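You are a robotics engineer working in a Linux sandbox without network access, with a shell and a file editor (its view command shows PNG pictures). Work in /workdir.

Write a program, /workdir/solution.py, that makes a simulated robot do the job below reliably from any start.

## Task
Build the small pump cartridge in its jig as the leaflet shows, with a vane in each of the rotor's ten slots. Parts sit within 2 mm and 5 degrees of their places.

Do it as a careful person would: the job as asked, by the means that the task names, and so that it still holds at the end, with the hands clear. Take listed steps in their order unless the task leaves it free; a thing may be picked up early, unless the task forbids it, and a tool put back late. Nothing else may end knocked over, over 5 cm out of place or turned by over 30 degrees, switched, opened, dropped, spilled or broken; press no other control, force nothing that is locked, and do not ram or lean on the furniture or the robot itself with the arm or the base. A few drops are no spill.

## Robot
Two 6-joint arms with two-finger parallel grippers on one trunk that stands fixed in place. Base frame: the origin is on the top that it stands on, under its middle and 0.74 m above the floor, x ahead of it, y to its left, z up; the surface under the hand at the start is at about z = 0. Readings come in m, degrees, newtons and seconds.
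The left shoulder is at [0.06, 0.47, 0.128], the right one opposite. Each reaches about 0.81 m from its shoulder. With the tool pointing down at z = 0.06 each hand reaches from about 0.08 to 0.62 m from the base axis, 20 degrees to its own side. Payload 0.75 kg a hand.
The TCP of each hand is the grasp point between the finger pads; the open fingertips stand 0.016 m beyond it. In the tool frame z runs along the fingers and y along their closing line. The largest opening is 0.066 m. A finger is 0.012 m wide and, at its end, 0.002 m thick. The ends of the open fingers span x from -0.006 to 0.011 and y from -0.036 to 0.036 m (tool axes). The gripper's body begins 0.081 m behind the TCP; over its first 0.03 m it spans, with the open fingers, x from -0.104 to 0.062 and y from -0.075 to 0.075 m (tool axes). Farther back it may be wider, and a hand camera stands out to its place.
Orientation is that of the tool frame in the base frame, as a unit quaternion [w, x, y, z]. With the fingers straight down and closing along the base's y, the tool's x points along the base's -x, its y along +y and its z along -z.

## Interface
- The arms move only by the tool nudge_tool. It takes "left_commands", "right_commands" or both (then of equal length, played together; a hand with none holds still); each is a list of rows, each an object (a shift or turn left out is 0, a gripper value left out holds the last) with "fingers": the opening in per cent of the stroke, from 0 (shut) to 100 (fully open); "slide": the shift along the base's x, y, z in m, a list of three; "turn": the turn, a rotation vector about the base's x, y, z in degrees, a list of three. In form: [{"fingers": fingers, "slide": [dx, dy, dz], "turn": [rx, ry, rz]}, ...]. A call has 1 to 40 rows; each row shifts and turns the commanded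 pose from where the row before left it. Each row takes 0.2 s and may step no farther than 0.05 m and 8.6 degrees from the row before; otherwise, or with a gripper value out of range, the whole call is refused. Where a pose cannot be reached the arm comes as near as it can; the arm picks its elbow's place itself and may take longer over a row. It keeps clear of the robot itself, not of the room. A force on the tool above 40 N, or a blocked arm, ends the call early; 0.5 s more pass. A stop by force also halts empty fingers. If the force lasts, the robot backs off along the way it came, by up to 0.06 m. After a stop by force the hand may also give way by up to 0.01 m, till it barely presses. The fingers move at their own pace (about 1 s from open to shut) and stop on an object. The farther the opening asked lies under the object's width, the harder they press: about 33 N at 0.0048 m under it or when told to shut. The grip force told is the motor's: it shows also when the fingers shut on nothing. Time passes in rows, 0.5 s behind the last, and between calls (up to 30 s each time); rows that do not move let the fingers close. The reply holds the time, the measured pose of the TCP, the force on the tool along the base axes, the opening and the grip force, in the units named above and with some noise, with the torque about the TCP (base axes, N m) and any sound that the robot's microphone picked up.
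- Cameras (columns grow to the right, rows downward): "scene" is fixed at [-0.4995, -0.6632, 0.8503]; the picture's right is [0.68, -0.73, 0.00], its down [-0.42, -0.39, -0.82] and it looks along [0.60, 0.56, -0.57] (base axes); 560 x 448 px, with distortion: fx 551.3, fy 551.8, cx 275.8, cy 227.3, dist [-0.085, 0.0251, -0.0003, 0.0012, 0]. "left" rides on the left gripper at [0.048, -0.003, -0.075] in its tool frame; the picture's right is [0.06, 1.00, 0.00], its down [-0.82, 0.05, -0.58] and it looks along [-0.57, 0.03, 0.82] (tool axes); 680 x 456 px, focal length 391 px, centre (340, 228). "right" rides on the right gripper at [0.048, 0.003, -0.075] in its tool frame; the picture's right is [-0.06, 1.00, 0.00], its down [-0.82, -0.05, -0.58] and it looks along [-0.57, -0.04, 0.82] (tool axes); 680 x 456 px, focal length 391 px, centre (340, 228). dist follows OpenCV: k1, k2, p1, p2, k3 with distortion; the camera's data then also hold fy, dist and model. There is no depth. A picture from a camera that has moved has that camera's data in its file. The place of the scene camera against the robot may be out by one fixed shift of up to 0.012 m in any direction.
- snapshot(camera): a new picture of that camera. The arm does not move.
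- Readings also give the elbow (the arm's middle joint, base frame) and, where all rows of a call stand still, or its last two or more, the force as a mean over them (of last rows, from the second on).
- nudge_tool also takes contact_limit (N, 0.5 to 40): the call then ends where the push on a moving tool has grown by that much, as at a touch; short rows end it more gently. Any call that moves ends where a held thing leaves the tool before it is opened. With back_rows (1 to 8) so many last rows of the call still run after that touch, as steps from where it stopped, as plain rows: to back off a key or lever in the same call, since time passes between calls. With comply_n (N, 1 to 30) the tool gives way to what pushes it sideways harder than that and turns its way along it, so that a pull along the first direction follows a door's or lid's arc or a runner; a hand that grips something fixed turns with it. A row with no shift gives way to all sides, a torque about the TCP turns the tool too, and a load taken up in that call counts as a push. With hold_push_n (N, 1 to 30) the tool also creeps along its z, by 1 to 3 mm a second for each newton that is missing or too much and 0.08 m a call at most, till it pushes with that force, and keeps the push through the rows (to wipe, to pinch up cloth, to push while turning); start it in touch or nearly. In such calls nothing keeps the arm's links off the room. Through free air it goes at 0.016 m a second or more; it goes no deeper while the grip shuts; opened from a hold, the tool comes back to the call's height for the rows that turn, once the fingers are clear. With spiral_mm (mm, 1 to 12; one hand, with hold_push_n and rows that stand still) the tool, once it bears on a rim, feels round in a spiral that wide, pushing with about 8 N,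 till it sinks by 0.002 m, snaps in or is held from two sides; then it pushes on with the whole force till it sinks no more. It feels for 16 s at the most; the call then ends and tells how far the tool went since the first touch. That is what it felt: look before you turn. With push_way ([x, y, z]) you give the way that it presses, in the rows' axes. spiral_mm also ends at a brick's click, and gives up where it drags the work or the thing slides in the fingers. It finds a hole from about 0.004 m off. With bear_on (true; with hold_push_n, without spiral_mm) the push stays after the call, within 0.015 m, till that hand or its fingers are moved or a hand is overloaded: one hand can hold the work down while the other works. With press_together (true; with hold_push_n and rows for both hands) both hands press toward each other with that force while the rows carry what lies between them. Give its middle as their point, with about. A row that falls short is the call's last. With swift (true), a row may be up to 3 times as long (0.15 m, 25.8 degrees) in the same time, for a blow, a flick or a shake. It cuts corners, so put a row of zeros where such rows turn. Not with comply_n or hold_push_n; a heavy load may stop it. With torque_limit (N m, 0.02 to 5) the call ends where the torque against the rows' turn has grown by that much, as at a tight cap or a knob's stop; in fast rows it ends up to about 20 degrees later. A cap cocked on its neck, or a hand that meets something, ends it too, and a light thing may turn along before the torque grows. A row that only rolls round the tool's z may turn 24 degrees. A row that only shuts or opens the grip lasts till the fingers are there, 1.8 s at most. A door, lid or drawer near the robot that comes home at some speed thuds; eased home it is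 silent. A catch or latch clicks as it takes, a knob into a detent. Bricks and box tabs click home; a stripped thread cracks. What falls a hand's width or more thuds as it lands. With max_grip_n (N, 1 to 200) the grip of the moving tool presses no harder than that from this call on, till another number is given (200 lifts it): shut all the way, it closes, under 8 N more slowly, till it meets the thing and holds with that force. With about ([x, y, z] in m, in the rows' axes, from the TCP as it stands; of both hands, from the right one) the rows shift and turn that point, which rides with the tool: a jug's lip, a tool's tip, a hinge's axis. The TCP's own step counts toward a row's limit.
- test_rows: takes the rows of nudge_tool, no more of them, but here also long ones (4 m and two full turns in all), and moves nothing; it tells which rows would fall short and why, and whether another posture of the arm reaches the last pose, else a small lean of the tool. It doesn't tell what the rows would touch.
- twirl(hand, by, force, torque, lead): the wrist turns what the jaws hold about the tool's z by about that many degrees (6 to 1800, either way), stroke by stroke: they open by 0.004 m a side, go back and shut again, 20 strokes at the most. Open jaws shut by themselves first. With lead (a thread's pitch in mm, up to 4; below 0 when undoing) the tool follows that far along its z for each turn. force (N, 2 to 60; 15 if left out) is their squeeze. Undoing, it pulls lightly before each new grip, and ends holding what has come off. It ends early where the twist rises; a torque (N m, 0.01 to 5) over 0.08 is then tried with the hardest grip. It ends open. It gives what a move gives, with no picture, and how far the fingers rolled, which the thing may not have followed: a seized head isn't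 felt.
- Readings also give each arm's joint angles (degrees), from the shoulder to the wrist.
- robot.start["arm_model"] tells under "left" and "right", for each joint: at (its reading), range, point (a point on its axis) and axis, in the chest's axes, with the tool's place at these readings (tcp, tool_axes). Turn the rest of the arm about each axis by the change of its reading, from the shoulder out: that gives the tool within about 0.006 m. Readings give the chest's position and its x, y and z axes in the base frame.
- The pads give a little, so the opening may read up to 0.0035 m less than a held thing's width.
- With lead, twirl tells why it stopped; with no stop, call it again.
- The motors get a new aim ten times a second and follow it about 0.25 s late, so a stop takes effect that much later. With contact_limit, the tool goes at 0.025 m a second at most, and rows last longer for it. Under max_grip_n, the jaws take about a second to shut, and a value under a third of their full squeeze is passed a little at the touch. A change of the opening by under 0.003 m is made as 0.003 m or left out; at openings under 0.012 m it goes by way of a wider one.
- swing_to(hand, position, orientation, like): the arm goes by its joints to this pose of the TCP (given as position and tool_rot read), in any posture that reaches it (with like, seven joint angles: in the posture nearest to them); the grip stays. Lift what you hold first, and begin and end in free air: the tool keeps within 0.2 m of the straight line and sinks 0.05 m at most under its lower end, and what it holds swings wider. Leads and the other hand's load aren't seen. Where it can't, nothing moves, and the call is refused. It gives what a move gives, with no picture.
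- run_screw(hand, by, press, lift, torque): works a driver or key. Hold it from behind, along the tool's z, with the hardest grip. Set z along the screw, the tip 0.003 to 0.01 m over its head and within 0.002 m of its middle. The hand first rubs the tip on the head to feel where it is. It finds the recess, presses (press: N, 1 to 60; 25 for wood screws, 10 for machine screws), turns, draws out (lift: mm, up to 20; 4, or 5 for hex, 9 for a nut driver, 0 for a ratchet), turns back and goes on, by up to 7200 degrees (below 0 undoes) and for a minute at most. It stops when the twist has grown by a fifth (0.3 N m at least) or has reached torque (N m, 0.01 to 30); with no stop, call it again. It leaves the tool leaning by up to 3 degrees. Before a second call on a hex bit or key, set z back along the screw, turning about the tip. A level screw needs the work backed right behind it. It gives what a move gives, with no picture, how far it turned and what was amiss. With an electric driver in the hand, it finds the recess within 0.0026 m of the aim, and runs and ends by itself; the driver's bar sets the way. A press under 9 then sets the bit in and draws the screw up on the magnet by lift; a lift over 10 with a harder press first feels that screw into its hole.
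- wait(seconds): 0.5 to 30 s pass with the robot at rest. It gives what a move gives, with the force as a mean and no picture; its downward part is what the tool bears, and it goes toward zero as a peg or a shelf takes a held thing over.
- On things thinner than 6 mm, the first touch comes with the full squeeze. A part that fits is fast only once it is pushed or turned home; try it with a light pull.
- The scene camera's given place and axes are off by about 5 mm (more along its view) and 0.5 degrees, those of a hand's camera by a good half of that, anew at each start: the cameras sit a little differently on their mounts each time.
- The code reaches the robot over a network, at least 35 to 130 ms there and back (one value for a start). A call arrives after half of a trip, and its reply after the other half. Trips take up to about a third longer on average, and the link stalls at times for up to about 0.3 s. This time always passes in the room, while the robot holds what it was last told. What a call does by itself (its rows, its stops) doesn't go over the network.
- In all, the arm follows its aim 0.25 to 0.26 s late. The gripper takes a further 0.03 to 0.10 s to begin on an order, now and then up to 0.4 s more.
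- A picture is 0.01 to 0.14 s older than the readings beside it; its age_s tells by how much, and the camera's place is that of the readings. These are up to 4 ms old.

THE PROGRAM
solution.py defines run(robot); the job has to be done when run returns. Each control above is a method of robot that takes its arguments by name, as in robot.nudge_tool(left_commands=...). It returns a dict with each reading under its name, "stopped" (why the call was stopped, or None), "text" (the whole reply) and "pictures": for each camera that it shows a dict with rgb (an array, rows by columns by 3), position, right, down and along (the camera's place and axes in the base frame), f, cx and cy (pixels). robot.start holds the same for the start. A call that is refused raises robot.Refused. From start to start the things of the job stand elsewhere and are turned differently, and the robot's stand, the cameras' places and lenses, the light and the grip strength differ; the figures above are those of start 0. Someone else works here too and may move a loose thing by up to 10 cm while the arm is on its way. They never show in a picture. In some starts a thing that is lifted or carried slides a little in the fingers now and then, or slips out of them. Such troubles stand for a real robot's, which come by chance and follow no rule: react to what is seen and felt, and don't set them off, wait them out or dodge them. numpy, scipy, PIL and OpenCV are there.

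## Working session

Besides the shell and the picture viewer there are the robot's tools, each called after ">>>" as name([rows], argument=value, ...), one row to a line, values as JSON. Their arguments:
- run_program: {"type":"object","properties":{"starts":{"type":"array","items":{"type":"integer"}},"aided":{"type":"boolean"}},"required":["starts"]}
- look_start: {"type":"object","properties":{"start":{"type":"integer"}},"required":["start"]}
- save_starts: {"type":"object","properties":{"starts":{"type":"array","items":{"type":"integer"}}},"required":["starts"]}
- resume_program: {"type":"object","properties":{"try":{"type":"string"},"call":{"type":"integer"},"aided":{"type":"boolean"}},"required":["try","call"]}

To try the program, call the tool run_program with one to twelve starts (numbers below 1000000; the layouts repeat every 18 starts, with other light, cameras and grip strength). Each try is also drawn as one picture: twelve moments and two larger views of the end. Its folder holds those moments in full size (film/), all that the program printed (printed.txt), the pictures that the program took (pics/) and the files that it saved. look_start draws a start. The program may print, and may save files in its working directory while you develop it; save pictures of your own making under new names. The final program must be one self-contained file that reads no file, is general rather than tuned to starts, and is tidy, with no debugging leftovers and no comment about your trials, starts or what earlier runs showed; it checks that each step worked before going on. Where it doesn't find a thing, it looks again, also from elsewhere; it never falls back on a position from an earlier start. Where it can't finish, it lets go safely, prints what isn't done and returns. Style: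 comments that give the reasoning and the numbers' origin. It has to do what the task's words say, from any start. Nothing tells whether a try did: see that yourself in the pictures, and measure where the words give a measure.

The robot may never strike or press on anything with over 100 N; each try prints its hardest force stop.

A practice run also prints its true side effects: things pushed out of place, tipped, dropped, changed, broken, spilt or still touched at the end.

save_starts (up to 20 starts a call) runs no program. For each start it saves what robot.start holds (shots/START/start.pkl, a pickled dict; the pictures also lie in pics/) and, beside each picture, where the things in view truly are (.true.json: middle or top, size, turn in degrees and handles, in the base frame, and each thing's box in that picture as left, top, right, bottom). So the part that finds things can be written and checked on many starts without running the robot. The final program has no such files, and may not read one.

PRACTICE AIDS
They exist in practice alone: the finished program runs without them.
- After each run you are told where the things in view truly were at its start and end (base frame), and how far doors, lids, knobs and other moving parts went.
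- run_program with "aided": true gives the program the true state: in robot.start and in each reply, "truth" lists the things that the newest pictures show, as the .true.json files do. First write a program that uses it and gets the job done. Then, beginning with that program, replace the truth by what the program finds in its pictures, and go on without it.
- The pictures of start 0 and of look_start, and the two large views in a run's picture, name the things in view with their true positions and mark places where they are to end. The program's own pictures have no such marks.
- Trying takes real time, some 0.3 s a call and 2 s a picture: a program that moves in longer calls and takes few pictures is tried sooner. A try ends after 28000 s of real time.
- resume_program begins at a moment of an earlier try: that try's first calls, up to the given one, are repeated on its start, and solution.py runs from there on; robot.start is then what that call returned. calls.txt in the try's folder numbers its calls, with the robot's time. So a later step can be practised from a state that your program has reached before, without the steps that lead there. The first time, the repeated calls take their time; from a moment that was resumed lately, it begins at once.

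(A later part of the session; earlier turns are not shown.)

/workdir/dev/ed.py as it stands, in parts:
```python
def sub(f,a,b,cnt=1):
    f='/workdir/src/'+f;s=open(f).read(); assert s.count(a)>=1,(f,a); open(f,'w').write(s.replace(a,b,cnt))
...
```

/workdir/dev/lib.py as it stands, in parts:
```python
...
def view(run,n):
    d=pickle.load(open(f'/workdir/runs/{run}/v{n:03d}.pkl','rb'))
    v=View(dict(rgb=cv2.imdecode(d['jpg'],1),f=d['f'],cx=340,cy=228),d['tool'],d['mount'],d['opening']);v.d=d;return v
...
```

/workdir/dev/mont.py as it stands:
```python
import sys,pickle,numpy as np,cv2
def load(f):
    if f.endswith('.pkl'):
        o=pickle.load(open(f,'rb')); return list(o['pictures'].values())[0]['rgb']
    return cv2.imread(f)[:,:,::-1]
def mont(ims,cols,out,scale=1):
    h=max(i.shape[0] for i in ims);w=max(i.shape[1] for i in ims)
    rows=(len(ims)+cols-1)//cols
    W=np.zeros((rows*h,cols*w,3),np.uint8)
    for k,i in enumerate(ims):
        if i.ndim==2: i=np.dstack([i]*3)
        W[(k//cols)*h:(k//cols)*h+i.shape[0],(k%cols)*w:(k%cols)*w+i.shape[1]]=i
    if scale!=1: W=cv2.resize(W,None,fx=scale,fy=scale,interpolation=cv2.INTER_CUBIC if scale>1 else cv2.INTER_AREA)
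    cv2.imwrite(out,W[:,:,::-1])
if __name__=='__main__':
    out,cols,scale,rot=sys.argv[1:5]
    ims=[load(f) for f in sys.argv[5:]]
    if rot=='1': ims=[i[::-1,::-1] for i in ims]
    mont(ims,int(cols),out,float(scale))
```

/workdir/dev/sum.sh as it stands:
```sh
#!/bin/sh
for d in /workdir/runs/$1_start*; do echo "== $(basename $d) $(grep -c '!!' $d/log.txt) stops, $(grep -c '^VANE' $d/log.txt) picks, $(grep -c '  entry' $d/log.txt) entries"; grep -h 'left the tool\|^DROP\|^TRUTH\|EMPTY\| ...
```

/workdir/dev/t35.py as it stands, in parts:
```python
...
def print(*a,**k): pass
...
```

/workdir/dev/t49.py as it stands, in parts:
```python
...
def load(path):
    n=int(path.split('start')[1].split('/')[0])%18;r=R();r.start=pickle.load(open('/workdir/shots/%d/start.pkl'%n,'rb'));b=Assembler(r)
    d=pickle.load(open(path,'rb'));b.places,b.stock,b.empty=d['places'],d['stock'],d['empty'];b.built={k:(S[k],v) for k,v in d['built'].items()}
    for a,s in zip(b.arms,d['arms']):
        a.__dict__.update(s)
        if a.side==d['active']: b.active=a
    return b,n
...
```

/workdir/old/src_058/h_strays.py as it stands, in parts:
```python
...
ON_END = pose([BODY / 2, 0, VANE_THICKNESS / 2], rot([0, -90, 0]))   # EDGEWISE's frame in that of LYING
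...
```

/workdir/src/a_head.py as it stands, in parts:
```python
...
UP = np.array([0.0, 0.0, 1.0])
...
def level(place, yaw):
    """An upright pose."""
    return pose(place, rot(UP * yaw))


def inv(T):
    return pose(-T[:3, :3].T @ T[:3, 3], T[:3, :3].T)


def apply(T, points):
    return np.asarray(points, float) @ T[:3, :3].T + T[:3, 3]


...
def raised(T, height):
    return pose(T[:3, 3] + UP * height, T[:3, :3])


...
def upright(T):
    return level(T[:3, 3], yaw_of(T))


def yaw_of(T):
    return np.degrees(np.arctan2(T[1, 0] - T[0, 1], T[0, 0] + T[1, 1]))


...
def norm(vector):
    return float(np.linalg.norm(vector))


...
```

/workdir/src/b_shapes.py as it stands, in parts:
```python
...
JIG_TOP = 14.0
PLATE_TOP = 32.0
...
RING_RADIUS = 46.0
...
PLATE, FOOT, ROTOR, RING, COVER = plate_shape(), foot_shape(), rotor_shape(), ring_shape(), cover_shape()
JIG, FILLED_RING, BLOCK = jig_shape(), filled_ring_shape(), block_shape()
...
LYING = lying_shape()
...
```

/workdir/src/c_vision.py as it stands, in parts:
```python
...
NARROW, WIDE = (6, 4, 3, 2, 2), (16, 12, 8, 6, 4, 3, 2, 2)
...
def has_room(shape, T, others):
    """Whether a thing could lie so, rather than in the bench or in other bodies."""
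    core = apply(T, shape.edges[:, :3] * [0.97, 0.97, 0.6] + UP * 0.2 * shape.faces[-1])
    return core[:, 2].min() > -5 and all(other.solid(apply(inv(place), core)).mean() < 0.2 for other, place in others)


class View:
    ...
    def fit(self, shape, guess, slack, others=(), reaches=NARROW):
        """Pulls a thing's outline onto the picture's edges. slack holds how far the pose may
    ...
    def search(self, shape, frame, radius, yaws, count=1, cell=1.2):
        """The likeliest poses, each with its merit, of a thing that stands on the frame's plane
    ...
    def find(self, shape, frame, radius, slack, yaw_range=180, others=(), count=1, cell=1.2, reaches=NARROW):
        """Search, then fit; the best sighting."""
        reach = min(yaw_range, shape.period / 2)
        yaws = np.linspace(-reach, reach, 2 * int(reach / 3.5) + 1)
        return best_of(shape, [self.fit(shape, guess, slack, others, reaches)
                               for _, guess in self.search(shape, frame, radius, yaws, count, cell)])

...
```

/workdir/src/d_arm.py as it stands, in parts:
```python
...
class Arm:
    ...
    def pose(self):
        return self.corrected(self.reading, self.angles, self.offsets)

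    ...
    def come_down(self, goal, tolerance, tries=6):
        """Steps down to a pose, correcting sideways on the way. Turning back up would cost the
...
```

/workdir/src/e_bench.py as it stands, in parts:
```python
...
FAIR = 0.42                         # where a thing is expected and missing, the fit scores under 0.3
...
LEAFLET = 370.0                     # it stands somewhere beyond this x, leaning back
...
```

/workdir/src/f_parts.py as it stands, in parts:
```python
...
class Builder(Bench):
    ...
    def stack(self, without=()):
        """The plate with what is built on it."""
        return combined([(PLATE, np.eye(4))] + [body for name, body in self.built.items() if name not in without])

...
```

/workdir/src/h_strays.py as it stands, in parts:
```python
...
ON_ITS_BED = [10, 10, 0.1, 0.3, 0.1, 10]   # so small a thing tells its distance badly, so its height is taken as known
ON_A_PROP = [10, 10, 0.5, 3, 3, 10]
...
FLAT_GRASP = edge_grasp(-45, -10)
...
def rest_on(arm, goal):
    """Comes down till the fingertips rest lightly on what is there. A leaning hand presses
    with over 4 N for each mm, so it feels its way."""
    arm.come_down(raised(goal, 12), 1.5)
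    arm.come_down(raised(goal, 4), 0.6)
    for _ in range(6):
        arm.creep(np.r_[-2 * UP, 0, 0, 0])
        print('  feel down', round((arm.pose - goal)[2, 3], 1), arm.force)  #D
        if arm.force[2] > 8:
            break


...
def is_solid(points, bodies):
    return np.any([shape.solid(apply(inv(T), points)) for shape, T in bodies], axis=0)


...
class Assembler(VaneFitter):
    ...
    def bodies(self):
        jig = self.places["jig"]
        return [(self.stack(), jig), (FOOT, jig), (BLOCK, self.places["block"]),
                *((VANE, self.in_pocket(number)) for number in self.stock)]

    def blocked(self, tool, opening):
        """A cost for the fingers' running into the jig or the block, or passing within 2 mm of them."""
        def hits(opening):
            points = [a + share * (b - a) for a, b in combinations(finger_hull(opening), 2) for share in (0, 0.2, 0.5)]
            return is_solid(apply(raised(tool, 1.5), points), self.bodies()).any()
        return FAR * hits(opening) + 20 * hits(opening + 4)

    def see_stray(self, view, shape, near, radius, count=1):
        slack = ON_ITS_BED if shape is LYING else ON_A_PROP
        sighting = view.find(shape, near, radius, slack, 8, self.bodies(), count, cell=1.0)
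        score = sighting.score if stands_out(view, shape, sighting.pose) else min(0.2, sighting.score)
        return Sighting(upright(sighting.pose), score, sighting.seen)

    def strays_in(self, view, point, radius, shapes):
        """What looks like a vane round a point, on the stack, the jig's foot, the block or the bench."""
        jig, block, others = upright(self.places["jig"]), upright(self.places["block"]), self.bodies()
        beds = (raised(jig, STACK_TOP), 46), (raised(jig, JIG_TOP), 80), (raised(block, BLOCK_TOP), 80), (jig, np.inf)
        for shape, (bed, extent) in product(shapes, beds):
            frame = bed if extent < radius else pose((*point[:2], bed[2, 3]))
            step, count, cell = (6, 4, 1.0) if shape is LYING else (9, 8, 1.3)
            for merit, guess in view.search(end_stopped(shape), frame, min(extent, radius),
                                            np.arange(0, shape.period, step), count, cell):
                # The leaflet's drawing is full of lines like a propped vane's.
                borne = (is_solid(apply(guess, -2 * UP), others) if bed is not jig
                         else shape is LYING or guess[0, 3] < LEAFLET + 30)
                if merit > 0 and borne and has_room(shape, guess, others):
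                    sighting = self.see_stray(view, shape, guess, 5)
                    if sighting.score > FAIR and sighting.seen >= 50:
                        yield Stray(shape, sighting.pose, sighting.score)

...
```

```bash
cd /workdir && sh dev/sum.sh 059 | grep -v 'STATION\|EMPTY\|TRIM\|swing\|None 0\|STRAY? .*(0, ' | cut -c1-130 | awk '/059_start7/{f=1} f' | tail -n +9; grep -h '!!' runs/059_start{0,12,7}/log.txt | cut -c1-170
```

```text
 1 TRUTH [([258.0, -79.0, 1.0], -45.0, 90, 3)]
 1 FOUND (0, '(257.7 -79.1 1.1 y44.7 t0.0)') views 94 96 cpu 5
 1 RESCUE left True (257.7 -79.1 1.1 y-135.3 t0.0) 10.597955844421735 2 90 10.827650558784832
 1 TRUTH [([117.0, 42.0, 45.0], 155.0, 179, 34)]
 1 TRUTH [([120.0, 42.0, 21.0], 155.0, 180, 34)]
 1 RESCUED 1 time 1216.1
 1 DROP vane (254.4 113.2 161.1) jig (270.0 147.9 0.5)
 1 The vanes: it slipped out of the fingers.
 1 TRUTH [([227.0, 26.0, 1.0], -12.0, 90, 3)]
 1 FOUND None views 113 120 cpu 30
 1 FOUND (0, '(214.6 24.4 0.9 y77.5 t0.0)') views 126 128 cpu 5
 1 RESCUE left True (214.6 24.4 0.9 y-102.5 t0.0) 902.0676167566623 1 90 44.5524964104894
 1 CLEAR left (220.0 -40.0 0.9 y45.0 t0.0) 5.38416936027847 3.7215785325120514 10
 1 TRUTH [([233.0, -41.0, 1.0], -45.0, 90, 3)]
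 1 FOUND (0, '(220.1 -38.3 0.9 y44.4 t0.0)') views 131 133 cpu 5
 1 RESCUE left True (220.1 -38.3 0.9 y-135.6 t0.0) 5.857055438697792 1 90 37.18129095605184
 1 TRUTH [([107.0, 16.0, 44.0], 155.0, 1, 35)]
 1 TRUTH [([107.0, 15.0, 35.0], 155.0, 7, 34)]
 1 TRUTH [([109.0, 17.0, 37.0], 156.0, 16, 33)]
 1 TRUTH [([109.0, 22.0, 39.0], 156.0, 25, 32)]
 1 TRUTH [([110.0, 24.0, 41.0], 155.0, 38, 28)]
 1 TRUTH [([113.0, 25.0, 43.0], 155.0, 47, 26)]
 1 TRUTH [([110.0, 22.0, 17.0], 155.0, 90, 3)]
 1 FOUND (0, '(107.8 21.4 16.4 y66.2 t0.0)') views 153 155 cpu 6
 1 RESCUE left True (107.8 21.4 16.4 y-113.8 t0.0) 108.85734676151576 1 90 26.335812377560814
 1 CLEAR right (220.0 -40.0 0.6 y45.0 t0.0) 15.117446920104538 9.759627133090381 34
 1 TRUTH [([221.0, -39.0, 1.0], 133.0, 90, 3)]
 1 FOUND (0, '(220.2 -39.7 0.6 y43.3 t0.0)') views 158 160 cpu 5
 1 RESCUE left True (220.2 -39.7 0.6 y-136.7 t0.0) 10.14679404821945 1 90 26.335812377560814
 1 TRUTH [([120.0, 20.0, 44.0], -23.0, 178, 34)]
 1 TRUTH [([107.0, 26.0, 41.0], -24.0, 179, 34)]
 1 TRUTH [([109.0, 24.0, 36.0], -24.0, 178, 34)]
 1 TRUTH [([108.0, 25.0, 38.0], -24.0, 172, 34)]
 1 TRUTH [([110.0, 22.0, 21.0], -25.0, 180, 34)]
 1 RESCUED 2 time 1940.0
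 1 DROP vane (248.3 105.2 160.3) jig (269.9 147.7 0.7)
 1 The vanes: it slipped out of the fingers.
 1 TRUTH [([191.0, 140.0, 1.0], -106.0, 90, 3)]
 1 FOUND None views 180 189 cpu 31
 1 STRAY? [247. 197.  31.] (2, '(268.9 191.6 15.1 y157.7 t0.0)') 1.06
 1 FOUND (2, '(268.9 191.6 15.1 y157.7 t0.0)') views 195 212 cpu 71
 1 RESCUE left False (268.9 191.6 15.1 y-22.3 t0.0) 915.0643661749675 1 90 39.98333815718713
 1 DRAG left (268.9 191.6 15.1 y157.7 t0.0) [  0. -16.   0.] 11
 1 The vanes: stopped in row 7 (left hand): the force on the tool passed its limit at 41 N (the readings are from after the stop);
 1 FOUND (0, '(177.8 138.5 -0.4 y163.5 t0.0)') views 216 218 cpu 4
 1 RESCUE left True (177.8 138.5 -0.4 y163.5 t0.0) 597.3053922073726 1 90 39.420727605680106
 1 CLEAR left (140.0 280.0 -0.4 y180.0 t0.0) 13.694047594808051 5.16829864225742 10
 1 TRUTH [([153.0, 281.0, 1.0], -90.0, 90, 3)]
 1 FOUND (0, '(139.7 279.7 -0.4 y-0.1 t0.0)') views 221 223 cpu 4
 1 RESCUE left True (139.7 279.7 -0.4 y179.9 t0.0) 2.846858729616373 1 90 47.53448271583183
 1 TRUTH [([108.0, 22.0, 42.0], 155.0, 0, 34)]
 1 TRUTH [([109.0, 25.0, 37.0], 155.0, 12, 34)]
 1 TRUTH [([111.0, 29.0, 38.0], 154.0, 23, 32)]
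 1 The vanes: it has turned between the pads.
 1 TRUTH [([104.0, 10.0, 17.0], 141.0, 90, 3)]
 1 FOUND (0, '(89.5 7.1 14.8 y50.8 t0.0)') views 233 235 cpu 7
 1 RESCUE left True (89.5 7.1 14.8 y-129.2 t0.0) 101.85471603388234 0 90 43.250922354260815
 1 CLEAR right (180.0 -80.0 -0.4 y45.0 t0.0) 10.826297090366314 128.37218767604116 34
 1  !! t2676.2 right stopped in row 2 (right hand): the held thing left the tool; the commanded pose is now the measured one {} (1
 1 The vanes: it slipped out of the fingers.
 1 TRUTH [([107.0, 27.0, 17.0], 159.0, 90, 3)]
 1 FOUND (0, '(106.3 26.5 17.3 y69.8 t0.0)') views 243 245 cpu 5
 1 RESCUE left True (106.3 26.5 17.3 y-110.2 t0.0) 111.60728910568392 0 90 28.25165189244736
 1 CLEAR left (220.0 280.0 0.7 y-135.0 t0.0) 18.864845195222077 18.73707511654907 34
 1 The vanes: the fingers shut to 0.0 mm instead of 34.0 mm.
 1 TRUTH [([91.0, 11.0, 17.0], 140.0, 90, 3)]
 1 FOUND (0, '(76.6 9.4 15.4 y46.0 t0.0)') views 251 253 cpu 5
 1 RESCUE left True (76.6 9.4 15.4 y-134.0 t0.0) 103.78836656654045 0 90 45.876776084339454
 1 The vanes: one has fallen where the fingers cannot get at it.
 1 FOUND (0, '(77.5 9.7 15.4 y48.7 t0.0)') views 257 259 cpu 6
 1 RESCUE left True (77.5 9.7 15.4 y-131.3 t0.0) 103.97625923242447 0 90 42.67990269276521
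 1 The vanes: one has fallen where the fingers cannot get at it.
 1 FOUND (0, '(76.6 9.3 14.8 y48.3 t0.0)') views 263 265 cpu 6
 1 RESCUE left True (76.6 9.3 14.8 y-131.7 t0.0) 104.12433360303022 0 90 42.34813002537293
 1 The vanes: one has fallen where the fingers cannot get at it.
 1 Not done: the vanes, the cover, setting the plate square, as 1 of the slots could not be filled.
 1 DONE time 2870.8 398.626367668
== 059_start9 8 stops, 16 picks, 19 entries
 1  !! t127.0 left stopped in row 10 (left hand): the held thing left the tool; the commanded pose is now the measured one {} (395
 1 The rotor: it slipped out of the fingers.
 1 DROP vane (252.6 -19.1 86.6) jig (266.5 151.9 0.2)
 1 The vanes: it slipped out of the fingers.
 1 TRUTH [([218.0, 7.0, 1.0], -59.0, 90, 3)]
 1 FOUND (0, '(215.1 9.2 0.2 y31.5 t0.0)') views 74 76 cpu 4
 1 RESCUE right True (215.1 9.2 0.2 y31.5 t0.0) inf 7 -90 14.55741218838683
 1 CLEAR right (140.0 -200.0 0.2 y-0.0 t0.0) 11.988548193043329 5.297966904555146 10
 1 TRUTH [([140.0, -202.0, 1.0], -90.0, 90, 3)]
 1 FOUND (0, '(140.3 -199.7 0.2 y-0.0 t0.0)') views 79 81 cpu 5
 1 RESCUE right True (140.3 -199.7 0.2 y180.0 t0.0) 8.015354728782302 2 -90 8.849928743121012
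 1 TRUTH [([236.0, -95.0, 39.0], 22.0, 1, 34)]
 1 RESCUED 1 time 1108.0
 1 DROP vane (264.8 74.6 160.2) jig (267.1 150.6 0.6)
 1 The vanes: it slipped out of the fingers.
 1 TRUTH [([269.0, 47.0, 1.0], -17.0, 90, 3)]
 1 FOUND (0, '(266.7 49.0 0.6 y72.8 t0.0)') views 100 102 cpu 4
 1 RESCUE right True (266.7 49.0 0.6 y72.8 t0.0) 105.5360297484677 7 -90 8.722938066935871
 1 CLEAR right (300.0 -280.0 0.6 y-90.0 t0.0) 18.05530109618795 1.3549594884337894 10
 1 TRUTH [([299.0, -284.0, 1.0], 179.0, 90, 3)]
 1 FOUND (0, '(300.6 -279.2 0.6 y89.5 t0.0)') views 105 107 cpu 5
 1 RESCUE right True (300.6 -279.2 0.6 y89.5 t0.0) 5.2161828427142884 2 -90 9.661974527681192
 1 TRUTH [([234.0, -92.0, 41.0], 22.0, 1, 34)]
 1 RESCUED 2 time 1396.2
 1 DROP vane (247.3 -50.2 149.7) jig (266.7 150.4 0.5)
 1 The vanes: it slipped out of the fingers.
 1 TRUTH [([335.0, -69.0, 5.0], 119.0, 90, 10)]
 1 STRAY? [242. 133.  77.] (4, '(244.7 149.6 66.5 y-137.0 t0.0)') -0.04
 1 FOUND None views 126 129 cpu 19
 1 STRAY? [225.  91.  20.] (2, '(214.6 92.5 0.4 y91.3 t0.0)') 0.03
 1 STRAY? [225.  91.  20.] (2, '(214.6 92.5 0.4 y91.3 t0.0)') -0.12
 1 STRAY? [330. -65.   5.] (1, '(334.1 -65.9 0.4 y60.4 t0.0)') 0.52
 1 STRAY? [330. -65.   5.] (1, '(334.1 -65.9 0.4 y60.4 t0.0)') 0.92
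 1 FOUND (1, '(334.1 -65.9 0.4 y60.4 t0.0)') views 135 150 cpu 60
 1 RESCUE right False (334.1 -65.9 0.4 y60.4 t0.0) 104.34977325806722 7 -90 8.54800281660268
 1 DRAG right (334.1 -65.9 0.4 y60.4 t0.0) [ 0. 16.  0.] 0
 1 TRUTH [([335.0, -68.0, 1.0], 155.0, 90, 3)]
 1 FOUND (0, '(333.4 -64.6 0.4 y65.3 t0.0)') views 151 153 cpu 4
 1 RESCUE right True (333.4 -64.6 0.4 y65.3 t0.0) 110.833741094796 7 -90 9.755755386295334
 1 CLEAR right (300.0 -280.0 0.4 y-90.0 t0.0) 10.577469704982267 4.339074993371903 10
 1 TRUTH [([299.0, -282.0, 1.0], 0.0, 90, 3)]
 1 FOUND (0, '(299.6 -277.0 0.4 y90.6 t0.0)') views 156 158 cpu 5
 1 RESCUE right True (299.6 -277.0 0.4 y90.6 t0.0) 4.319253037091631 2 -90 10.691549651626723
 1 TRUTH [([234.0, -92.0, 41.0], -158.0, 3, 34)]
 1 RESCUED 3 time 1884.4
 1 DROP vane (245.8 -69.5 151.0) jig (266.6 150.5 0.3)
 1 The vanes: it slipped out of the fingers.
 1 TRUTH [([207.0, -124.0, 1.0], 59.0, 90, 3)]
 1 FOUND (0, '(205.6 -121.6 0.3 y146.4 t0.0)') views 175 177 cpu 4
 1 RESCUE right True (205.6 -121.6 0.3 y146.4 t0.0) 102.22077409594871 7 -90 13.639850466839228
 1 CLEAR right (140.0 -200.0 0.3 y180.0 t0.0) 6.0855079840903645 2.799073013022995 10
 1 TRUTH [([140.0, -203.0, 1.0], 90.0, 90, 3)]
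 1 FOUND (0, '(140.3 -200.8 0.3 y0.8 t0.0)') views 180 182 cpu 4
 1 RESCUE right True (140.3 -200.8 0.3 y-179.2 t0.0) 8.042696374125644 2 -90 8.889974751761493
 1 TRUTH [([237.0, -93.0, 40.0], -158.0, 2, 34)]
 1 RESCUED 4 time 2162.8
 1 DROP vane (242.7 -65.6 151.3) jig (266.4 150.5 0.6)
 1 The vanes: it slipped out of the fingers.
 1 TRUTH [([239.0, -87.0, 17.0], 82.0, 90, 3)]
 1 FOUND (0, '(236.2 -85.0 15.0 y172.0 t0.0)') views 201 203 cpu 6
 1 RESCUE right True (236.2 -85.0 15.0 y172.0 t0.0) 101.60355963052322 7 -90 14.842020243669864
 1 CLEAR right (260.0 -240.0 0.6 y180.0 t0.0) 7.612783794347186 3.6191804239179697 10
 1 TRUTH [([261.0, -244.0, 1.0], 89.0, 90, 3)]
 1 FOUND (0, '(261.8 -242.2 0.5 y-1.0 t0.0)') views 206 208 cpu 5
 1 RESCUE right True (261.8 -242.2 0.5 y179.0 t0.0) 11.939695244844525 2 -90 5.338705021425535
 1 TRUTH [([235.0, -91.0, 40.0], -159.0, 1, 34)]
 1 RESCUED 5 time 2448.2
 1 DROP vane (256.5 -0.1 156.3) jig (266.6 150.7 0.5)
 1 The vanes: it slipped out of the fingers.
 1 TRUTH [([300.0, -15.0, 1.0], -150.0, 90, 3)]
 1 FOUND (0, '(298.0 -12.5 0.5 y120.3 t0.0)') views 227 229 cpu 4
 1 RESCUE right True (298.0 -12.5 0.5 y120.3 t0.0) 110.94560728342529 7 -90 9.11484629675665
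 1 CLEAR right (300.0 -280.0 0.5 y90.0 t0.0) 13.137431615824951 1.4348985181433027 10
 1 TRUTH [([298.0, -284.0, 1.0], 180.0, 90, 3)]
 1 FOUND (0, '(298.5 -278.7 0.5 y89.8 t0.0)') views 232 234 cpu 4
 1 RESCUE right True (298.5 -278.7 0.5 y89.8 t0.0) 4.38602280036403 2 -90 10.844103956524433
 1 TRUTH [([239.0, -85.0, 36.0], 22.0, 2, 34)]
 1 RESCUED 6 time 2730.2
 1 The pump cartridge is built.
 1 DONE time 2841.2 376.112859166
 !! t831.5 right None {'heard': 'thud'} (246.7 -89.7 155.9)
 !! t1055.5 right None {'heard': 'thud'} (278.4 17.5 156.1)
 !! t1852.1 right None {'heard': 'thud'} (266.3 -12.5 157.4)
 !! t1914.7 right stopped in row 7 (right hand): the force on the tool passed its limit at 40 N (the readings are from after the stop); the commanded pose is now the meas
 !! t2337.1 right None {'heard': 'thud'} (270.1 3.6 161.0)
 !! t2402.3 right stopped in row 1 (right hand): the force on the tool passed its limit at 50 N (the readings are from after the stop); the commanded pose is now the meas
 !! t782.8 right None {'heard': 'thud'} (240.7 -130.0 157.4)
 !! t1797.4 left stopped in row 4 (left hand): the force on the tool passed its limit at 46 N (the readings are from after the stop); the commanded pose is now the measur
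 !! t754.6 right None {'heard': 'thud'} (266.0 117.1 139.0)
 !! t1278.0 right None {'heard': 'thud'} (254.4 113.2 161.1)
 !! t2002.2 right None {'heard': 'thud'} (248.3 105.2 160.3)
 !! t2387.3 left stopped in row 7 (left hand): the force on the tool passed its limit at 41 N (the readings are from after the stop); the commanded pose is now the measur
 !! t2676.2 right stopped in row 2 (right hand): the held thing left the tool; the commanded pose is now the measured one {} (109.3 5.9 36.4)
```

```bash
cd /workdir && cat dev/show.py; cat dev/t56.py; cat dev/t59.py
```

```text
"""show.py cols scale [box] run:n,n,n run:n ... (n with r suffix: raw)"""
from lib import *
cols=int(sys.argv[1]);sc=float(sys.argv[2]);ims=[];box=(0,0,680,456)
for a in sys.argv[3:]:
    if ':' not in a: box=tuple(map(int,a.split(',')));continue
    run,ns=a.split(':')
    for n in ns.split(','):
        raw=n.endswith('r');n=int(n.rstrip('r'));v=view(run,n);F=[] if raw else fits(run,n)
        im=overlay(v,[f[3] if len(f)>3 else f[:2] for f in F],sc,box);cv2.putText(im,str(n),(4,16),0,.55,(255,0,255),2);ims.append(im)
mont(ims,cols,'/workdir/pics/m1.png')
from lib import *
import re,os,multiprocessing as mp
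cv2.setNumThreads(1)
S={s.name:s for s in (ROTOR,FILLED_RING,COVER)}
class R: pass
def state(run,rec):
    n=int(run.split('start')[1])%18;r=R();r.start=pickle.load(open('/workdir/shots/%d/start.pkl'%n,'rb'));b=Assembler(r)
    b.places,b.stock=dict(rec['places']),set(rec['stock']);b.built={k:(S[k],v) for k,v in rec['built'].items()};return b
def cases():
    """(run, record, view numbers, [(centre in the arm's frame, height)])"""
    out=[]
    for d in sorted(glob.glob('/workdir/runs/05[678]_start*')):
        run=os.path.basename(d);spans={int(a):int(c) for a,c in re.findall(r'views (\d+) (\d+) cpu',open(d+'/log.txt').read())}
        for p in sorted(glob.glob(d+'/stray*.pkl')):
            rec=pickle.load(open(p,'rb'));T=rec.get('truth2') or []
            if rec['n']+1 not in spans: continue
            T=[(np.array(t[0],float),t[3] if len(t)>3 else 0) for t in T]
            out.append((run,rec,list(range(rec['n']+1,spans[rec['n']+1]+1)),T))
    for d in sorted(glob.glob('/workdir/runs/055_start*')):
        run=os.path.basename(d);D=pickle.load(open(d+'/drops.pkl','rb'))
        for i,r in enumerate(D):
            f=lambda t:(np.array(t['centre'])*1000,round((t['foot_top_z'][1]-t['foot_top_z'][0])*1000))
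            allv={tuple(np.round(f(t)[0]/8)):f(t) for n,T in r['views'] for t in T if t['name']=='small vane' and (t['tilt']>12 or not(.019<t['centre'][2]<.023 or abs(t['centre'][2]-.049)<.002))}
            out.append((run,r,[n for n,T in r['views']],list(allv.values())))
    return out
def offset(rec):
    jig=rec['places']['jig'];return jig[:3,3]-np.array([round((jig[0,3]-20)/50)*50+20,round(jig[1,3]/50)*50,0])
if __name__=='__main__':
    J=[];seen=set()
    for run,rec,ns,T in cases():
        b=None
        for n in ns:
            props=[t for t in T if t[1]>4.5 and t[0][2]<85]
            if not props: continue
            b=b or state(run,rec);v=view(run,n)
            vis=[t for t in props if v.unhidden((t[0]+offset(rec)+[0,0,t[1]*.4])[None]+[[0,0,0],[9,0,0],[-9,0,0],[0,9,0],[0,-9,0]],b.bodies()).sum()>=4 and norm(v.camera[:3,3]-t[0])<330]
            key=(run,tuple(np.round(props[0][0]/10)))
            if sum(j[0]==key for j in J)<8: J.append((key,run,rec,n,T,vis))
    pickle.dump(J,open('/tmp/j56.pkl','wb'))
    import collections
    c=collections.Counter((j[1],tuple(t[0].round()),t[1]) for j in J for t in j[5]);print(len(J),sum(bool(j[5]) for j in J))
    for k,v in c.items(): print(k[0],np.array(k[1]),k[2],v)
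from t56 import *
# true strays in the recorded views: found by strays_in?
def job(j):
    run,rec,n,T=j;b=state(run,rec);v=view(run,n);off=offset(rec);jig=b.places['jig']
    vis=[t for t in T if v.unhidden((t[0]+off+[0,0,t[1]*.4])[None]+[[0,0,0],[14,0,0],[-14,0,0],[0,14,0],[0,-14,0]],b.bodies()).sum()>=5 and norm(v.camera[:3,3]-t[0])<330]
    ray=v.camera[:3,:3]@unit(np.array([0,-.2,1]));point=v.camera[:3,3]+ray*(jig[2,3]-v.camera[2,3])/ray[2]
    F=list(b.strays_in(v,point,170,[LYING]));d=lambda s,t:norm((s.pose[:3,3]-off-t[0])[:2])
    return run,n,[max([s.score for s in F if d(s,t)<13],default=0) for t in vis if t[1]<4.5],[round(s.score,2) for s in F if all(d(s,t)>22 for t in T)]
J=[(run,rec,n,T) for run,rec,ns,T in cases() if run[:3] in('055','058') and any(t[1]<4.5 for t in T) for n in ns[:2]]
with mp.Pool(2) as pool: Rr=pool.map(job,J[::2],4)
t=np.array([x for r in Rr for x in r[2]]);print(len(Rr),len(t),(t>0).mean(),np.percentile(t[t>0],[5,25,50]));print([r[:3] for r in Rr if 0 in r[2]][:20]);fp=[x for r in Rr for x in r[3]];print(len(fp)/len(Rr),sorted(fp)[-15:])
```

```bash
cd /workdir && grep -n 't23[89][0-9]\.\|t240[0-9]\.' runs/059_start0/moves.txt | cut -c1-150 | tail -14; grep -n -B14 -A6 't2402.3' runs/059_start0/log.txt | cut -c1-140; python3 - <<'E'
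import glob,json
for s in range(18):
    for f in glob.glob('/workdir/shots/%d/**/*scene*.true.json'%s,recursive=True):
        d=json.load(open(f)); d=d if isinstance(d,list) else d.get('things',d)
        for t in d:
            if t['name']=='leaflet': print(s,{k:v for k,v in t.items() if k not in('box','name')})
E
```

```text
1006:1006 t2390.1 r (264.3 -32.5 30.8) F[ 6.  8. -3.] w17.7 g0 sent 2 [ 2.7 -1.1 -0.2  0.  -0.6 -0.8]  
1007:1007 t2391.3 r (263.5 -30.1 32.6) F[-4. -7.  1.] w17.7 g0 sent 2 [-0.7  3.1 -6.9 -0.4  0.9  0.8]  
1008:1008 t2392.6 r (264.5 -29.0 31.1) F[ -5. -10.   6.] w16.8 g0 sent 3 [ 1.9  1.2 -4.8  0.1 -0.2 -0.2]  
1009:1009 t2394.0 r (264.4 -29.1 31.0) F[ 0. -0. 14.] w17.1 g0 sent 3 [-3.  -5.3 -7.9 -1.2  0.8 -0.5]  
1010:1010 t2395.3 r (264.4 -29.0 31.1) F[-3. -6. 13.] w17.1 g0 sent 3 [-0.6  2.4  0.1 -0.5 -0.3  0.7]  
1011:1011 t2396.7 r (264.6 -29.0 31.0) F[-1. -4. 20.] w16.8 g0 sent 3 [-2.1 -3.8 -7.  -0.4  0.1  0.4]  
1012:1012 t2398.1 r (264.6 -29.0 30.9) F[-1. -3. 24.] w16.8 g0 sent 3 [-0.8 -1.5 -3.8 -0.2  0.1 -0.2]  
1013:1013 t2399.4 r (264.3 -29.1 30.9) F[-3. -9. 28.] w17.1 g0 sent 3 [-2.1 -3.7 -8.9 -1.7  0.9 -0.3]  
1014:1014 t2400.6 r (264.5 -28.9 30.8) F[ -5. -12.  33.] w16.5 g0 sent 2 [ 0.7  2.1 -1.5  0.7 -0.3  0.2]  
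1015:1015 t2401.3 r (264.6 -28.9 30.8) F[ -4. -12.  34.] w16.5 g0 sent 0   
1016:1016 t2402.3 r (260.7 -30.8 31.1) F[4. 5. 1.] w25.8 g0 sent 0  op27.5 
1017:1017 t2403.4 r (260.7 -30.9 31.3) F[-2. -3.  5.] w26.7 g0 sent 0  op27.5 
1018:1018 t2404.2 r (260.6 -31.0 31.3) F[-1. -3.  5.] w27.0 g0 sent 0   
1019:1019 t2406.6 r (263.0 -29.3 67.5) F[ 1.  2. -5.] w27.9 g0 sent 8 [ 1.5  1.9 47.5  0.6 -0.4 -0.1]  
1608- v204 fit vane (205.3 -50.1 6.7 y19.2 t4.4) sc 0.17 n76
1609- v205 find block (207.4 -112.5 2.8 y19.3 t0.1) sc 0.78 n281
1610- v205 fit vane (209.2 -175.6 6.8 y19.5 t0.1) sc -0.04 n79
1611- v205 fit vane (209.6 -175.7 6.7 y19.3 t3.9) sc -0.05 n79
1612- v205 fit vane (208.9 -175.0 6.7 y19.6 t4.0) sc -0.02 n79
1613-STOCK [] unknown set()
1614-STRAY? [267. -38.   6.] (0, '(267.5 -39.3 4.6 y117.2 t0.0)') 1.16
1615-FOUND (0, '(267.5 -39.3 4.6 y117.2 t0.0)') views 206 208 cpu 5
1616-RESCUE right True (267.5 -39.3 4.6 y117.2 t0.0) 102.90214980603245 7 -90 10.625698541888083
1617-CLEAR right (260.0 -240.0 4.6 y180.0 t0.0) 11.861796521741354 0.9258294549495867 10
1618- v209 find vane (266.8 -36.6 4.6 y115.9 t0.0) sc 0.59 n141
1619-  feel down 8.9 [ -4.8 -12.5  32.7]
1620- v210 find vane (270.4 -45.1 13.5 y115.9 t0.1) sc 0.38 n141
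1621-The vanes: it is no longer where it was.
1622: !! t2402.3 right stopped in row 1 (right hand): the force on the tool passed its limit at 50 N (the readings are from after the stop);
1623- v211 find block (207.8 -112.6 3.4 y19.1 t0.4) sc 0.81 n292
1624- v212 find block (207.9 -112.7 3.1 y19.1 t0.5) sc 0.75 n277
1625- v212 fit vane (209.9 -175.7 6.6 y19.7 t0.4) sc 0.10 n80
1626- v212 fit vane (210.0 -176.0 6.6 y18.7 t3.5) sc 0.08 n80
1627- v212 fit vane (209.9 -175.3 6.6 y19.0 t4.5) sc 0.21 n81
1628- v212 fit vane (200.1 -147.4 6.8 y18.6 t0.5) sc 0.05 n79
0 {'centre': [0.573, 0.087, 0.133], 'size': [0.42, 0.193, 0.265], 'yaw': -91.0, 'tilt': 0, 'foot_top_z': [0.0, 0.265]}
1 {'centre': [0.605, -0.026, 0.133], 'size': [0.42, 0.193, 0.265], 'yaw': -91.0, 'tilt': 0, 'foot_top_z': [0.0, 0.265]}
2 {'centre': [0.525, 0.127, 0.133], 'size': [0.42, 0.193, 0.265], 'yaw': -105.0, 'tilt': 0, 'foot_top_z': [0.0, 0.265]}
3 {'centre': [0.544, 0.085, 0.133], 'size': [0.42, 0.193, 0.265], 'yaw': -93.0, 'tilt': 0, 'foot_top_z': [0.0, 0.265]}
4 {'centre': [0.589, -0.092, 0.133], 'size': [0.42, 0.193, 0.265], 'yaw': -90.0, 'tilt': 0, 'foot_top_z': [0.0, 0.265]}
5 {'centre': [0.535, 0.079, 0.133], 'size': [0.42, 0.193, 0.265], 'yaw': -71.0, 'tilt': 0, 'foot_top_z': [0.0, 0.265]}
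6 {'centre': [0.604, -0.055, 0.133], 'size': [0.42, 0.193, 0.265], 'yaw': -91.0, 'tilt': 0, 'foot_top_z': [0.0, 0.265]}
7 {'centre': [0.56, 0.144, 0.133], 'size': [0.42, 0.193, 0.265], 'yaw': -90.0, 'tilt': 0, 'foot_top_z': [0.0, 0.265]}
8 {'centre': [0.534, -0.099, 0.133], 'size': [0.42, 0.193, 0.265], 'yaw': -103.0, 'tilt': 0, 'foot_top_z': [0.0, 0.265]}
9 {'centre': [0.599, 0.046, 0.133], 'size': [0.42, 0.193, 0.265], 'yaw': -88.0, 'tilt': 0, 'foot_top_z': [0.0, 0.265]}
10 {'centre': [0.515, -0.229, 0.133], 'size': [0.42, 0.193, 0.265], 'yaw': -85.0, 'tilt': 0, 'foot_top_z': [0.0, 0.265]}
11 {'centre': [0.586, 0.065, 0.133], 'size': [0.42, 0.193, 0.265], 'yaw': -89.0, 'tilt': 0, 'foot_top_z': [0.0, 0.265]}
12 {'centre': [0.584, 0.142, 0.133], 'size': [0.42, 0.193, 0.265], 'yaw': -84.0, 'tilt': 0, 'foot_top_z': [0.0, 0.265]}
13 {'centre': [0.496, -0.128, 0.133], 'size': [0.42, 0.193, 0.265], 'yaw': -97.0, 'tilt': 0, 'foot_top_z': [0.0, 0.265]}
14 {'centre': [0.554, 0.048, 0.133], 'size': [0.42, 0.193, 0.265], 'yaw': -91.0, 'tilt': 0, 'foot_top_z': [0.0, 0.265]}
15 {'centre': [0.548, -0.064, 0.133], 'size': [0.42, 0.193, 0.265], 'yaw': -91.0, 'tilt': 0, 'foot_top_z': [0.0, 0.265]}
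17 {'centre': [0.551, -0.022, 0.133], 'size': [0.42, 0.193, 0.265], 'yaw': -87.0, 'tilt': 0, 'foot_top_z': [0.0, 0.265]}
```

```bash
cd /workdir/dev && python3 show.py 3 0.75 059_start12:164r,125r 059_start0:161r,212,213 059_start15:85r
```

```text
(no output)
```

View /workdir/pics/m1.png

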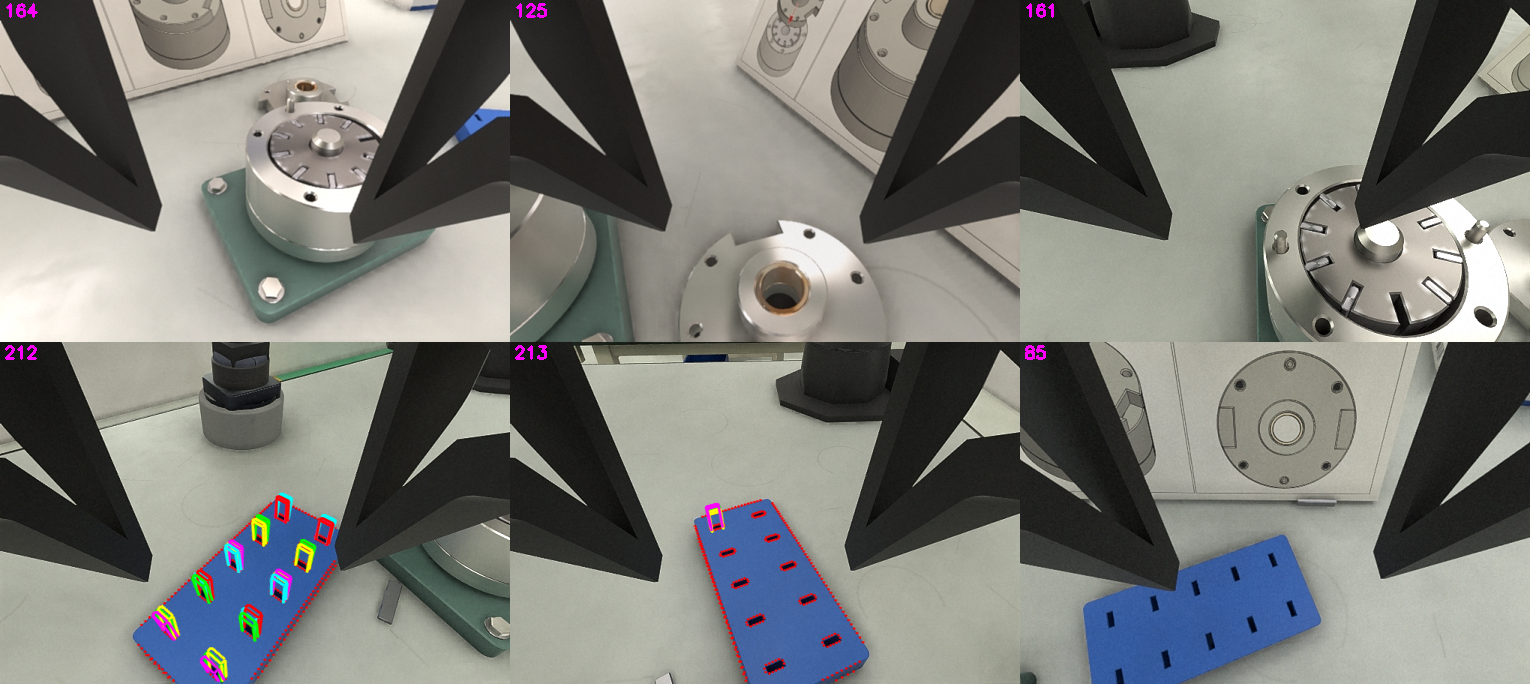

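```bash
cd /workdir/dev && cat ed.py; grep -n -B7 'no longer where it was' ../runs/059_start1/log.txt | cut -c1-130; cat > e.py <<'E'
from ed import *
f='h_strays.py'
sub(f,'''    arm.come_down(raised(goal, 12), 1.5)
    arm.come_down(raised(goal, 4), 0.6)
    for _ in range(6):
''','''    for (height, tolerance), _ in product(((12, 1.5), (4, 0.6)), range(6)):
        if arm.force[2] < 12:   # friction shows as up to 8 N
            arm.come_down(raised(goal, height), tolerance, tries=1)
    for _ in range(6):
''')
sub(f,'''        return [(self.stack(), jig), (FOOT, jig), (BLOCK, self.places["block"]),
''','''        return [(self.stack(), jig), (FOOT, jig), (BLOCK, self.places["block"]), (COVER, self.places["cover"]),
''')
sub(f,'''running into the jig or the block, or passing within 2 mm of them''','''running into something, or passing within 2 mm of it''')
sub(f,'''    def see_stray(self, view, shape, near, radius, count=1):
        slack = ON_ITS_BED if shape is LYING else ON_A_PROP
        sighting = view.find(shape, near, radius, slack, 8, self.bodies(), count, cell=1.0)
''','''    def is_credible(self, shape, T):
        """Whether a vane could rest so. The leaflet's drawing is full of lines like a propped one's,
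        and the ring's side mirrors streaks like an upright one's."""
        others, local = self.bodies(), apply(inv(self.places["jig"]), T[:3, 3])
        borne = local[2] < JIG_TOP / 2 or is_solid(apply(T, -2 * UP), others)
        in_drawing = shape is not LYING and T[0, 3] > LEAFLET + 30
        in_streaks = shape is ON_END and local[2] < PLATE_TOP and norm(local[:2]) < RING_RADIUS + 20
        return borne and not in_drawing and not in_streaks and has_room(shape, T, others)

    def see_stray(self, view, shape, near, radius):
        slack = ON_ITS_BED if shape is LYING else ON_A_PROP
        sighting = view.find(shape, near, radius, slack, 8, self.bodies(), cell=1.0)
''')
sub(f,'''        jig, block, others = upright(self.places["jig"]), upright(self.places["block"]), self.bodies()
''','''        jig, block = upright(self.places["jig"]), upright(self.places["block"])
''')
sub(f,'''                # The leaflet's drawing is full of lines like a propped vane's.
                borne = (is_solid(apply(guess, -2 * UP), others) if bed is not jig
                         else shape is LYING or guess[0, 3] < LEAFLET + 30)
                if merit > 0 and borne and has_room(shape, guess, others):
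                    sighting = self.see_stray(view, shape, guess, 5)
                    if sighting.score > FAIR and sighting.seen >= 50:
''','''                if merit > 0 and self.is_credible(shape, guess):
                    sighting = self.see_stray(view, shape, guess, 5)
                    if sighting.score > FAIR and sighting.seen >= 50 and self.is_credible(shape, sighting.pose):
''')
E
python3 e.py; grep -n 'see_stray' ../src/*.py; head -20 lib.py
```

```text
def sub(f,a,b,cnt=1):
    f='/workdir/src/'+f;s=open(f).read(); assert s.count(a)>=1,(f,a); open(f,'w').write(s.replace(a,b,cnt))
def between(f,a,b,new):
    f='/workdir/src/'+f;s=open(f).read(); i=s.index(a); j=s.index(b,i) if b else len(s); open(f,'w').write(s[:i]+new+s[j:])
703-  feel down 3.5 [-0.9  0.6  2.7]
704-  feel down 1.6 [ 0.1 -0.1  3.6]
705-  feel down -0.2 [0.1 1.3 4.7]
706-  feel down -0.2 [-0.9  3.6  6.9]
707-  feel down 0.1 [-1.8  3.1  6.6]
708-  feel down -0.0 [-2.3  6.5  9.6]
709- v102 find vane (278.8 -97.6 1.7 y-90.0 t0.0) sc 0.08 n120
710:The vanes: it is no longer where it was.
--
1231-  feel down 0.9 [-2.1  6.   3.2]
1232-  feel down 0.0 [-0.2 -0.6  1.3]
1233-  feel down -0.2 [-1.3  4.3  5.8]
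1234-  feel down -0.3 [-1.6  5.4  8. ]
1235-  feel down -0.5 [-0.3  2.8  7.4]
1236-  feel down -0.5 [-0.7  4.  10.2]
1237- v165 find vane (238.3 -131.7 1.2 y-90.9 t0.0) sc 0.06 n77
1238:The vanes: it is no longer where it was.
../src/h_strays.py:118:    def see_stray(self, view, shape, near, radius):
../src/h_strays.py:134:                    sighting = self.see_stray(view, shape, guess, 5)
../src/h_strays.py:142:            sightings = [self.see_stray(view, stray.shape, stray.pose, 4) for view in views]
"""offline helpers: loads the src files into one namespace"""
import sys,glob,pickle,time; sys.path.insert(0,'/workdir/dev')
for _f in sorted(glob.glob('/workdir/src/[a-y]_*.py')): exec(compile(open(_f).read(),_f,'exec'))
from mont import mont
np.set_printoptions(linewidth=200,suppress=True,precision=2)
def rd(r,h):
    w,x,y,z=r[h+'_tool_rot'];return pose(np.array(r[h+'_position'])*1000,Rotation.from_quat([x,y,z,w]).as_matrix())
def nominal(h):
    s=1 if h=='left' else -1
    al=unit(np.array([-.5738,.0345*s,.8183]));ri=np.array([.06*s,.9982,0]);ri=unit(ri-al*(ri@al))
    return pose([47.6,-2.9*s,-75.7],np.array([ri,np.cross(al,ri),al]).T)
def overlay(v,items,s=2,box=None,rot180=True):
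    L=[it if isinstance(it,np.ndarray) else (v.outline(it[0],it[1],it[2] if len(it)>2 else ())[1]) for it in items]
    uv=np.vstack(L+[np.zeros((0,2))])
    if box is None and len(uv): lo=np.maximum(uv.min(0)-12,0).astype(int);hi=np.minimum(uv.max(0)+12,[679,455]).astype(int)
    else: box=box or (0,0,680,456);lo,hi=np.array(box[:2]),np.array(box[2:])
    im=cv2.resize(v.rgb[lo[1]:hi[1],lo[0]:hi[0]].astype(np.uint8),None,fx=s,fy=s,interpolation=cv2.INTER_CUBIC).copy()
    for k,u_ in enumerate(L):
        for u in u_: cv2.circle(im,tuple(np.round(((u-lo+.5)*s-.5)*16).astype(int)),10 if s<3 else 14,[(255,0,0),(0,255,0),(255,255,0),(255,0,255),(0,255,255)][k%5],-1,cv2.LINE_AA,4)
    return im[::-1,::-1].copy() if rot180 else im
```

```bash
cd /workdir/dev && sed -n '699,703p;1226,1231p' ../runs/059_start1/log.txt | cut -c1-130; python3 show.py 3 0.75 059_start1:100,101,102,163,164,165
```

```text
STRAY? [ 298. -120.    1.] (0, '(298.5 -120.2 -0.7 y90.2 t0.0)') 1.14
FOUND (0, '(298.5 -120.2 -0.7 y90.2 t0.0)') views 98 100 cpu 4
RESCUE left True (298.5 -120.2 -0.7 y-89.8 t0.0) 10.127740869033332 9 90 28.13031701145242
 v101 find vane (307.7 -122.9 1.7 y-90.1 t0.0) sc 0.85 n141
  feel down 3.5 [-0.9  0.6  2.7]
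TRUTH [([263.0, -165.0, 1.0], 178.0, 90, 3)]
STRAY? [ 260. -159.    1.] (0, '(260.0 -158.8 -0.8 y89.5 t0.0)') 1.27
FOUND (0, '(260.0 -158.8 -0.8 y89.5 t0.0)') views 161 163 cpu 5
RESCUE left True (260.0 -158.8 -0.8 y-90.5 t0.0) 10.020957002598614 9 90 26.20578513205995
 v164 find vane (268.0 -161.0 1.8 y-90.9 t0.0) sc 0.84 n141
  feel down 0.9 [-2.1  6.   3.2]
```

View /workdir/pics/m1.png

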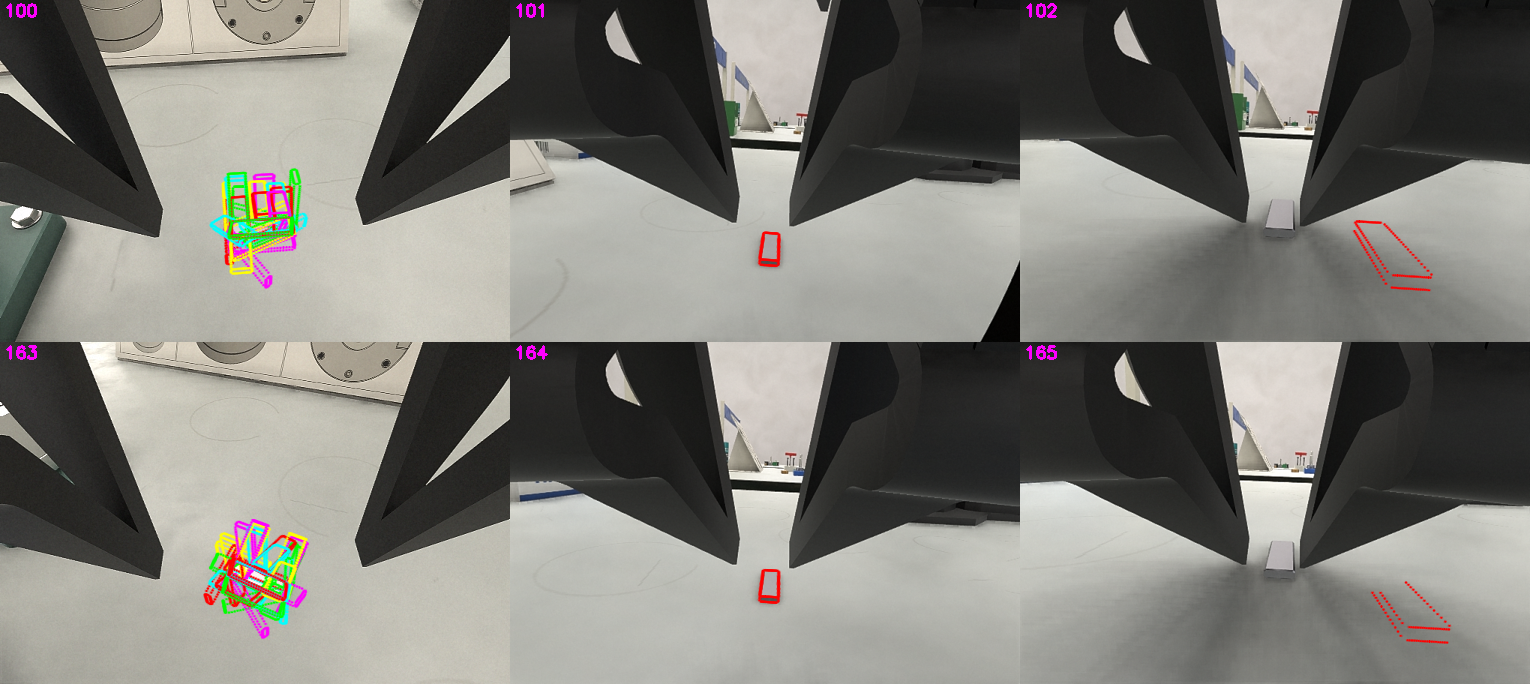

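```bash
cd /workdir/dev && cat > t60.py <<'E'
from lib import *
for n,near in ((102,level((307.7,-122.9,1.7),-90.1)),(165,level((268,-161,1.3),-90.9))):
    v=view('059_start1',n);print(n,v.tool[:3,3],v.opening if hasattr(v,'opening') else '',(near@FLAT_GRASP)[:3,3])
    for m,g in v.search(LYING,near,10,np.linspace(-8,8,5),3): 
        s=v.fit(LYING,g,ON_ITS_BED);print('  ',round(m,1),g[:3,3],s.pose[:3,3],round(s.score,2),s.seen)
    for r in (NARROW,WIDE):
        s=v.fit(LYING,near,ON_ITS_BED,reaches=r);print('  direct',s.pose[:3,3],round(yaw_of(s.pose),1),round(s.score,2),s.seen)
    for dz in (-2,-1,1,2):
        s=v.find(LYING,raised(near,dz),10,ON_ITS_BED,8,(),3);print('  dz',dz,s.pose[:3,3],round(s.score,2),s.seen)
E
python3 t60.py
```

```text
102 [ 309.69 -109.61   18.55]  [ 307.73 -108.09   18.53]
   45.5 [ 308.9 -120.5    1.7] [ 307.6  -121.4     1.67] 0.64 122
   12.7 [ 299.29 -127.69    1.7 ] [ 298.38 -127.51    1.7 ] 0.53 73
   0.0 [278.95 -94.05   1.7 ] [278.75 -97.63   1.7 ] 0.08 120
  direct [ 307.6  -121.4     1.67] -90.7 0.64 122
  direct [ 307.55 -121.41    1.67] -91.0 0.63 122
  dz -2 [ 307.52 -126.72   -0.28] 0.71 122
  dz -1 [ 307.51 -124.15    0.68] 0.75 122
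  dz 1 [ 307.72 -118.64    2.69] 0.52 122
  dz 2 [ 298.52 -122.18    3.7 ] 0.49 72
165 [ 270.51 -148.18   18.02]  [ 268.23 -146.19   18.13]
   52.6 [ 269.22 -159.82    1.3 ] [ 268.13 -160.3     1.25] 0.61 122
   0.0 [ 239.66 -131.75    1.3 ] [ 240.47 -131.76    1.3 ] 0.06 120
   0.0 [ 239.66 -131.75    1.3 ] [ 240.47 -131.76    1.3 ] 0.06 120
  direct [ 268.   -160.25    1.27] -92.9 0.62 122
  direct [ 268.05 -160.28    1.26] -92.8 0.63 122
  dz -2 [ 268.07 -165.73   -0.67] 0.79 122
  dz -1 [ 268.09 -163.11    0.25] 0.79 122
  dz 1 [ 259.02 -165.2     2.3 ] 0.52 68
  dz 2 [ 268.55 -154.78    3.3 ] 0.5 122
```

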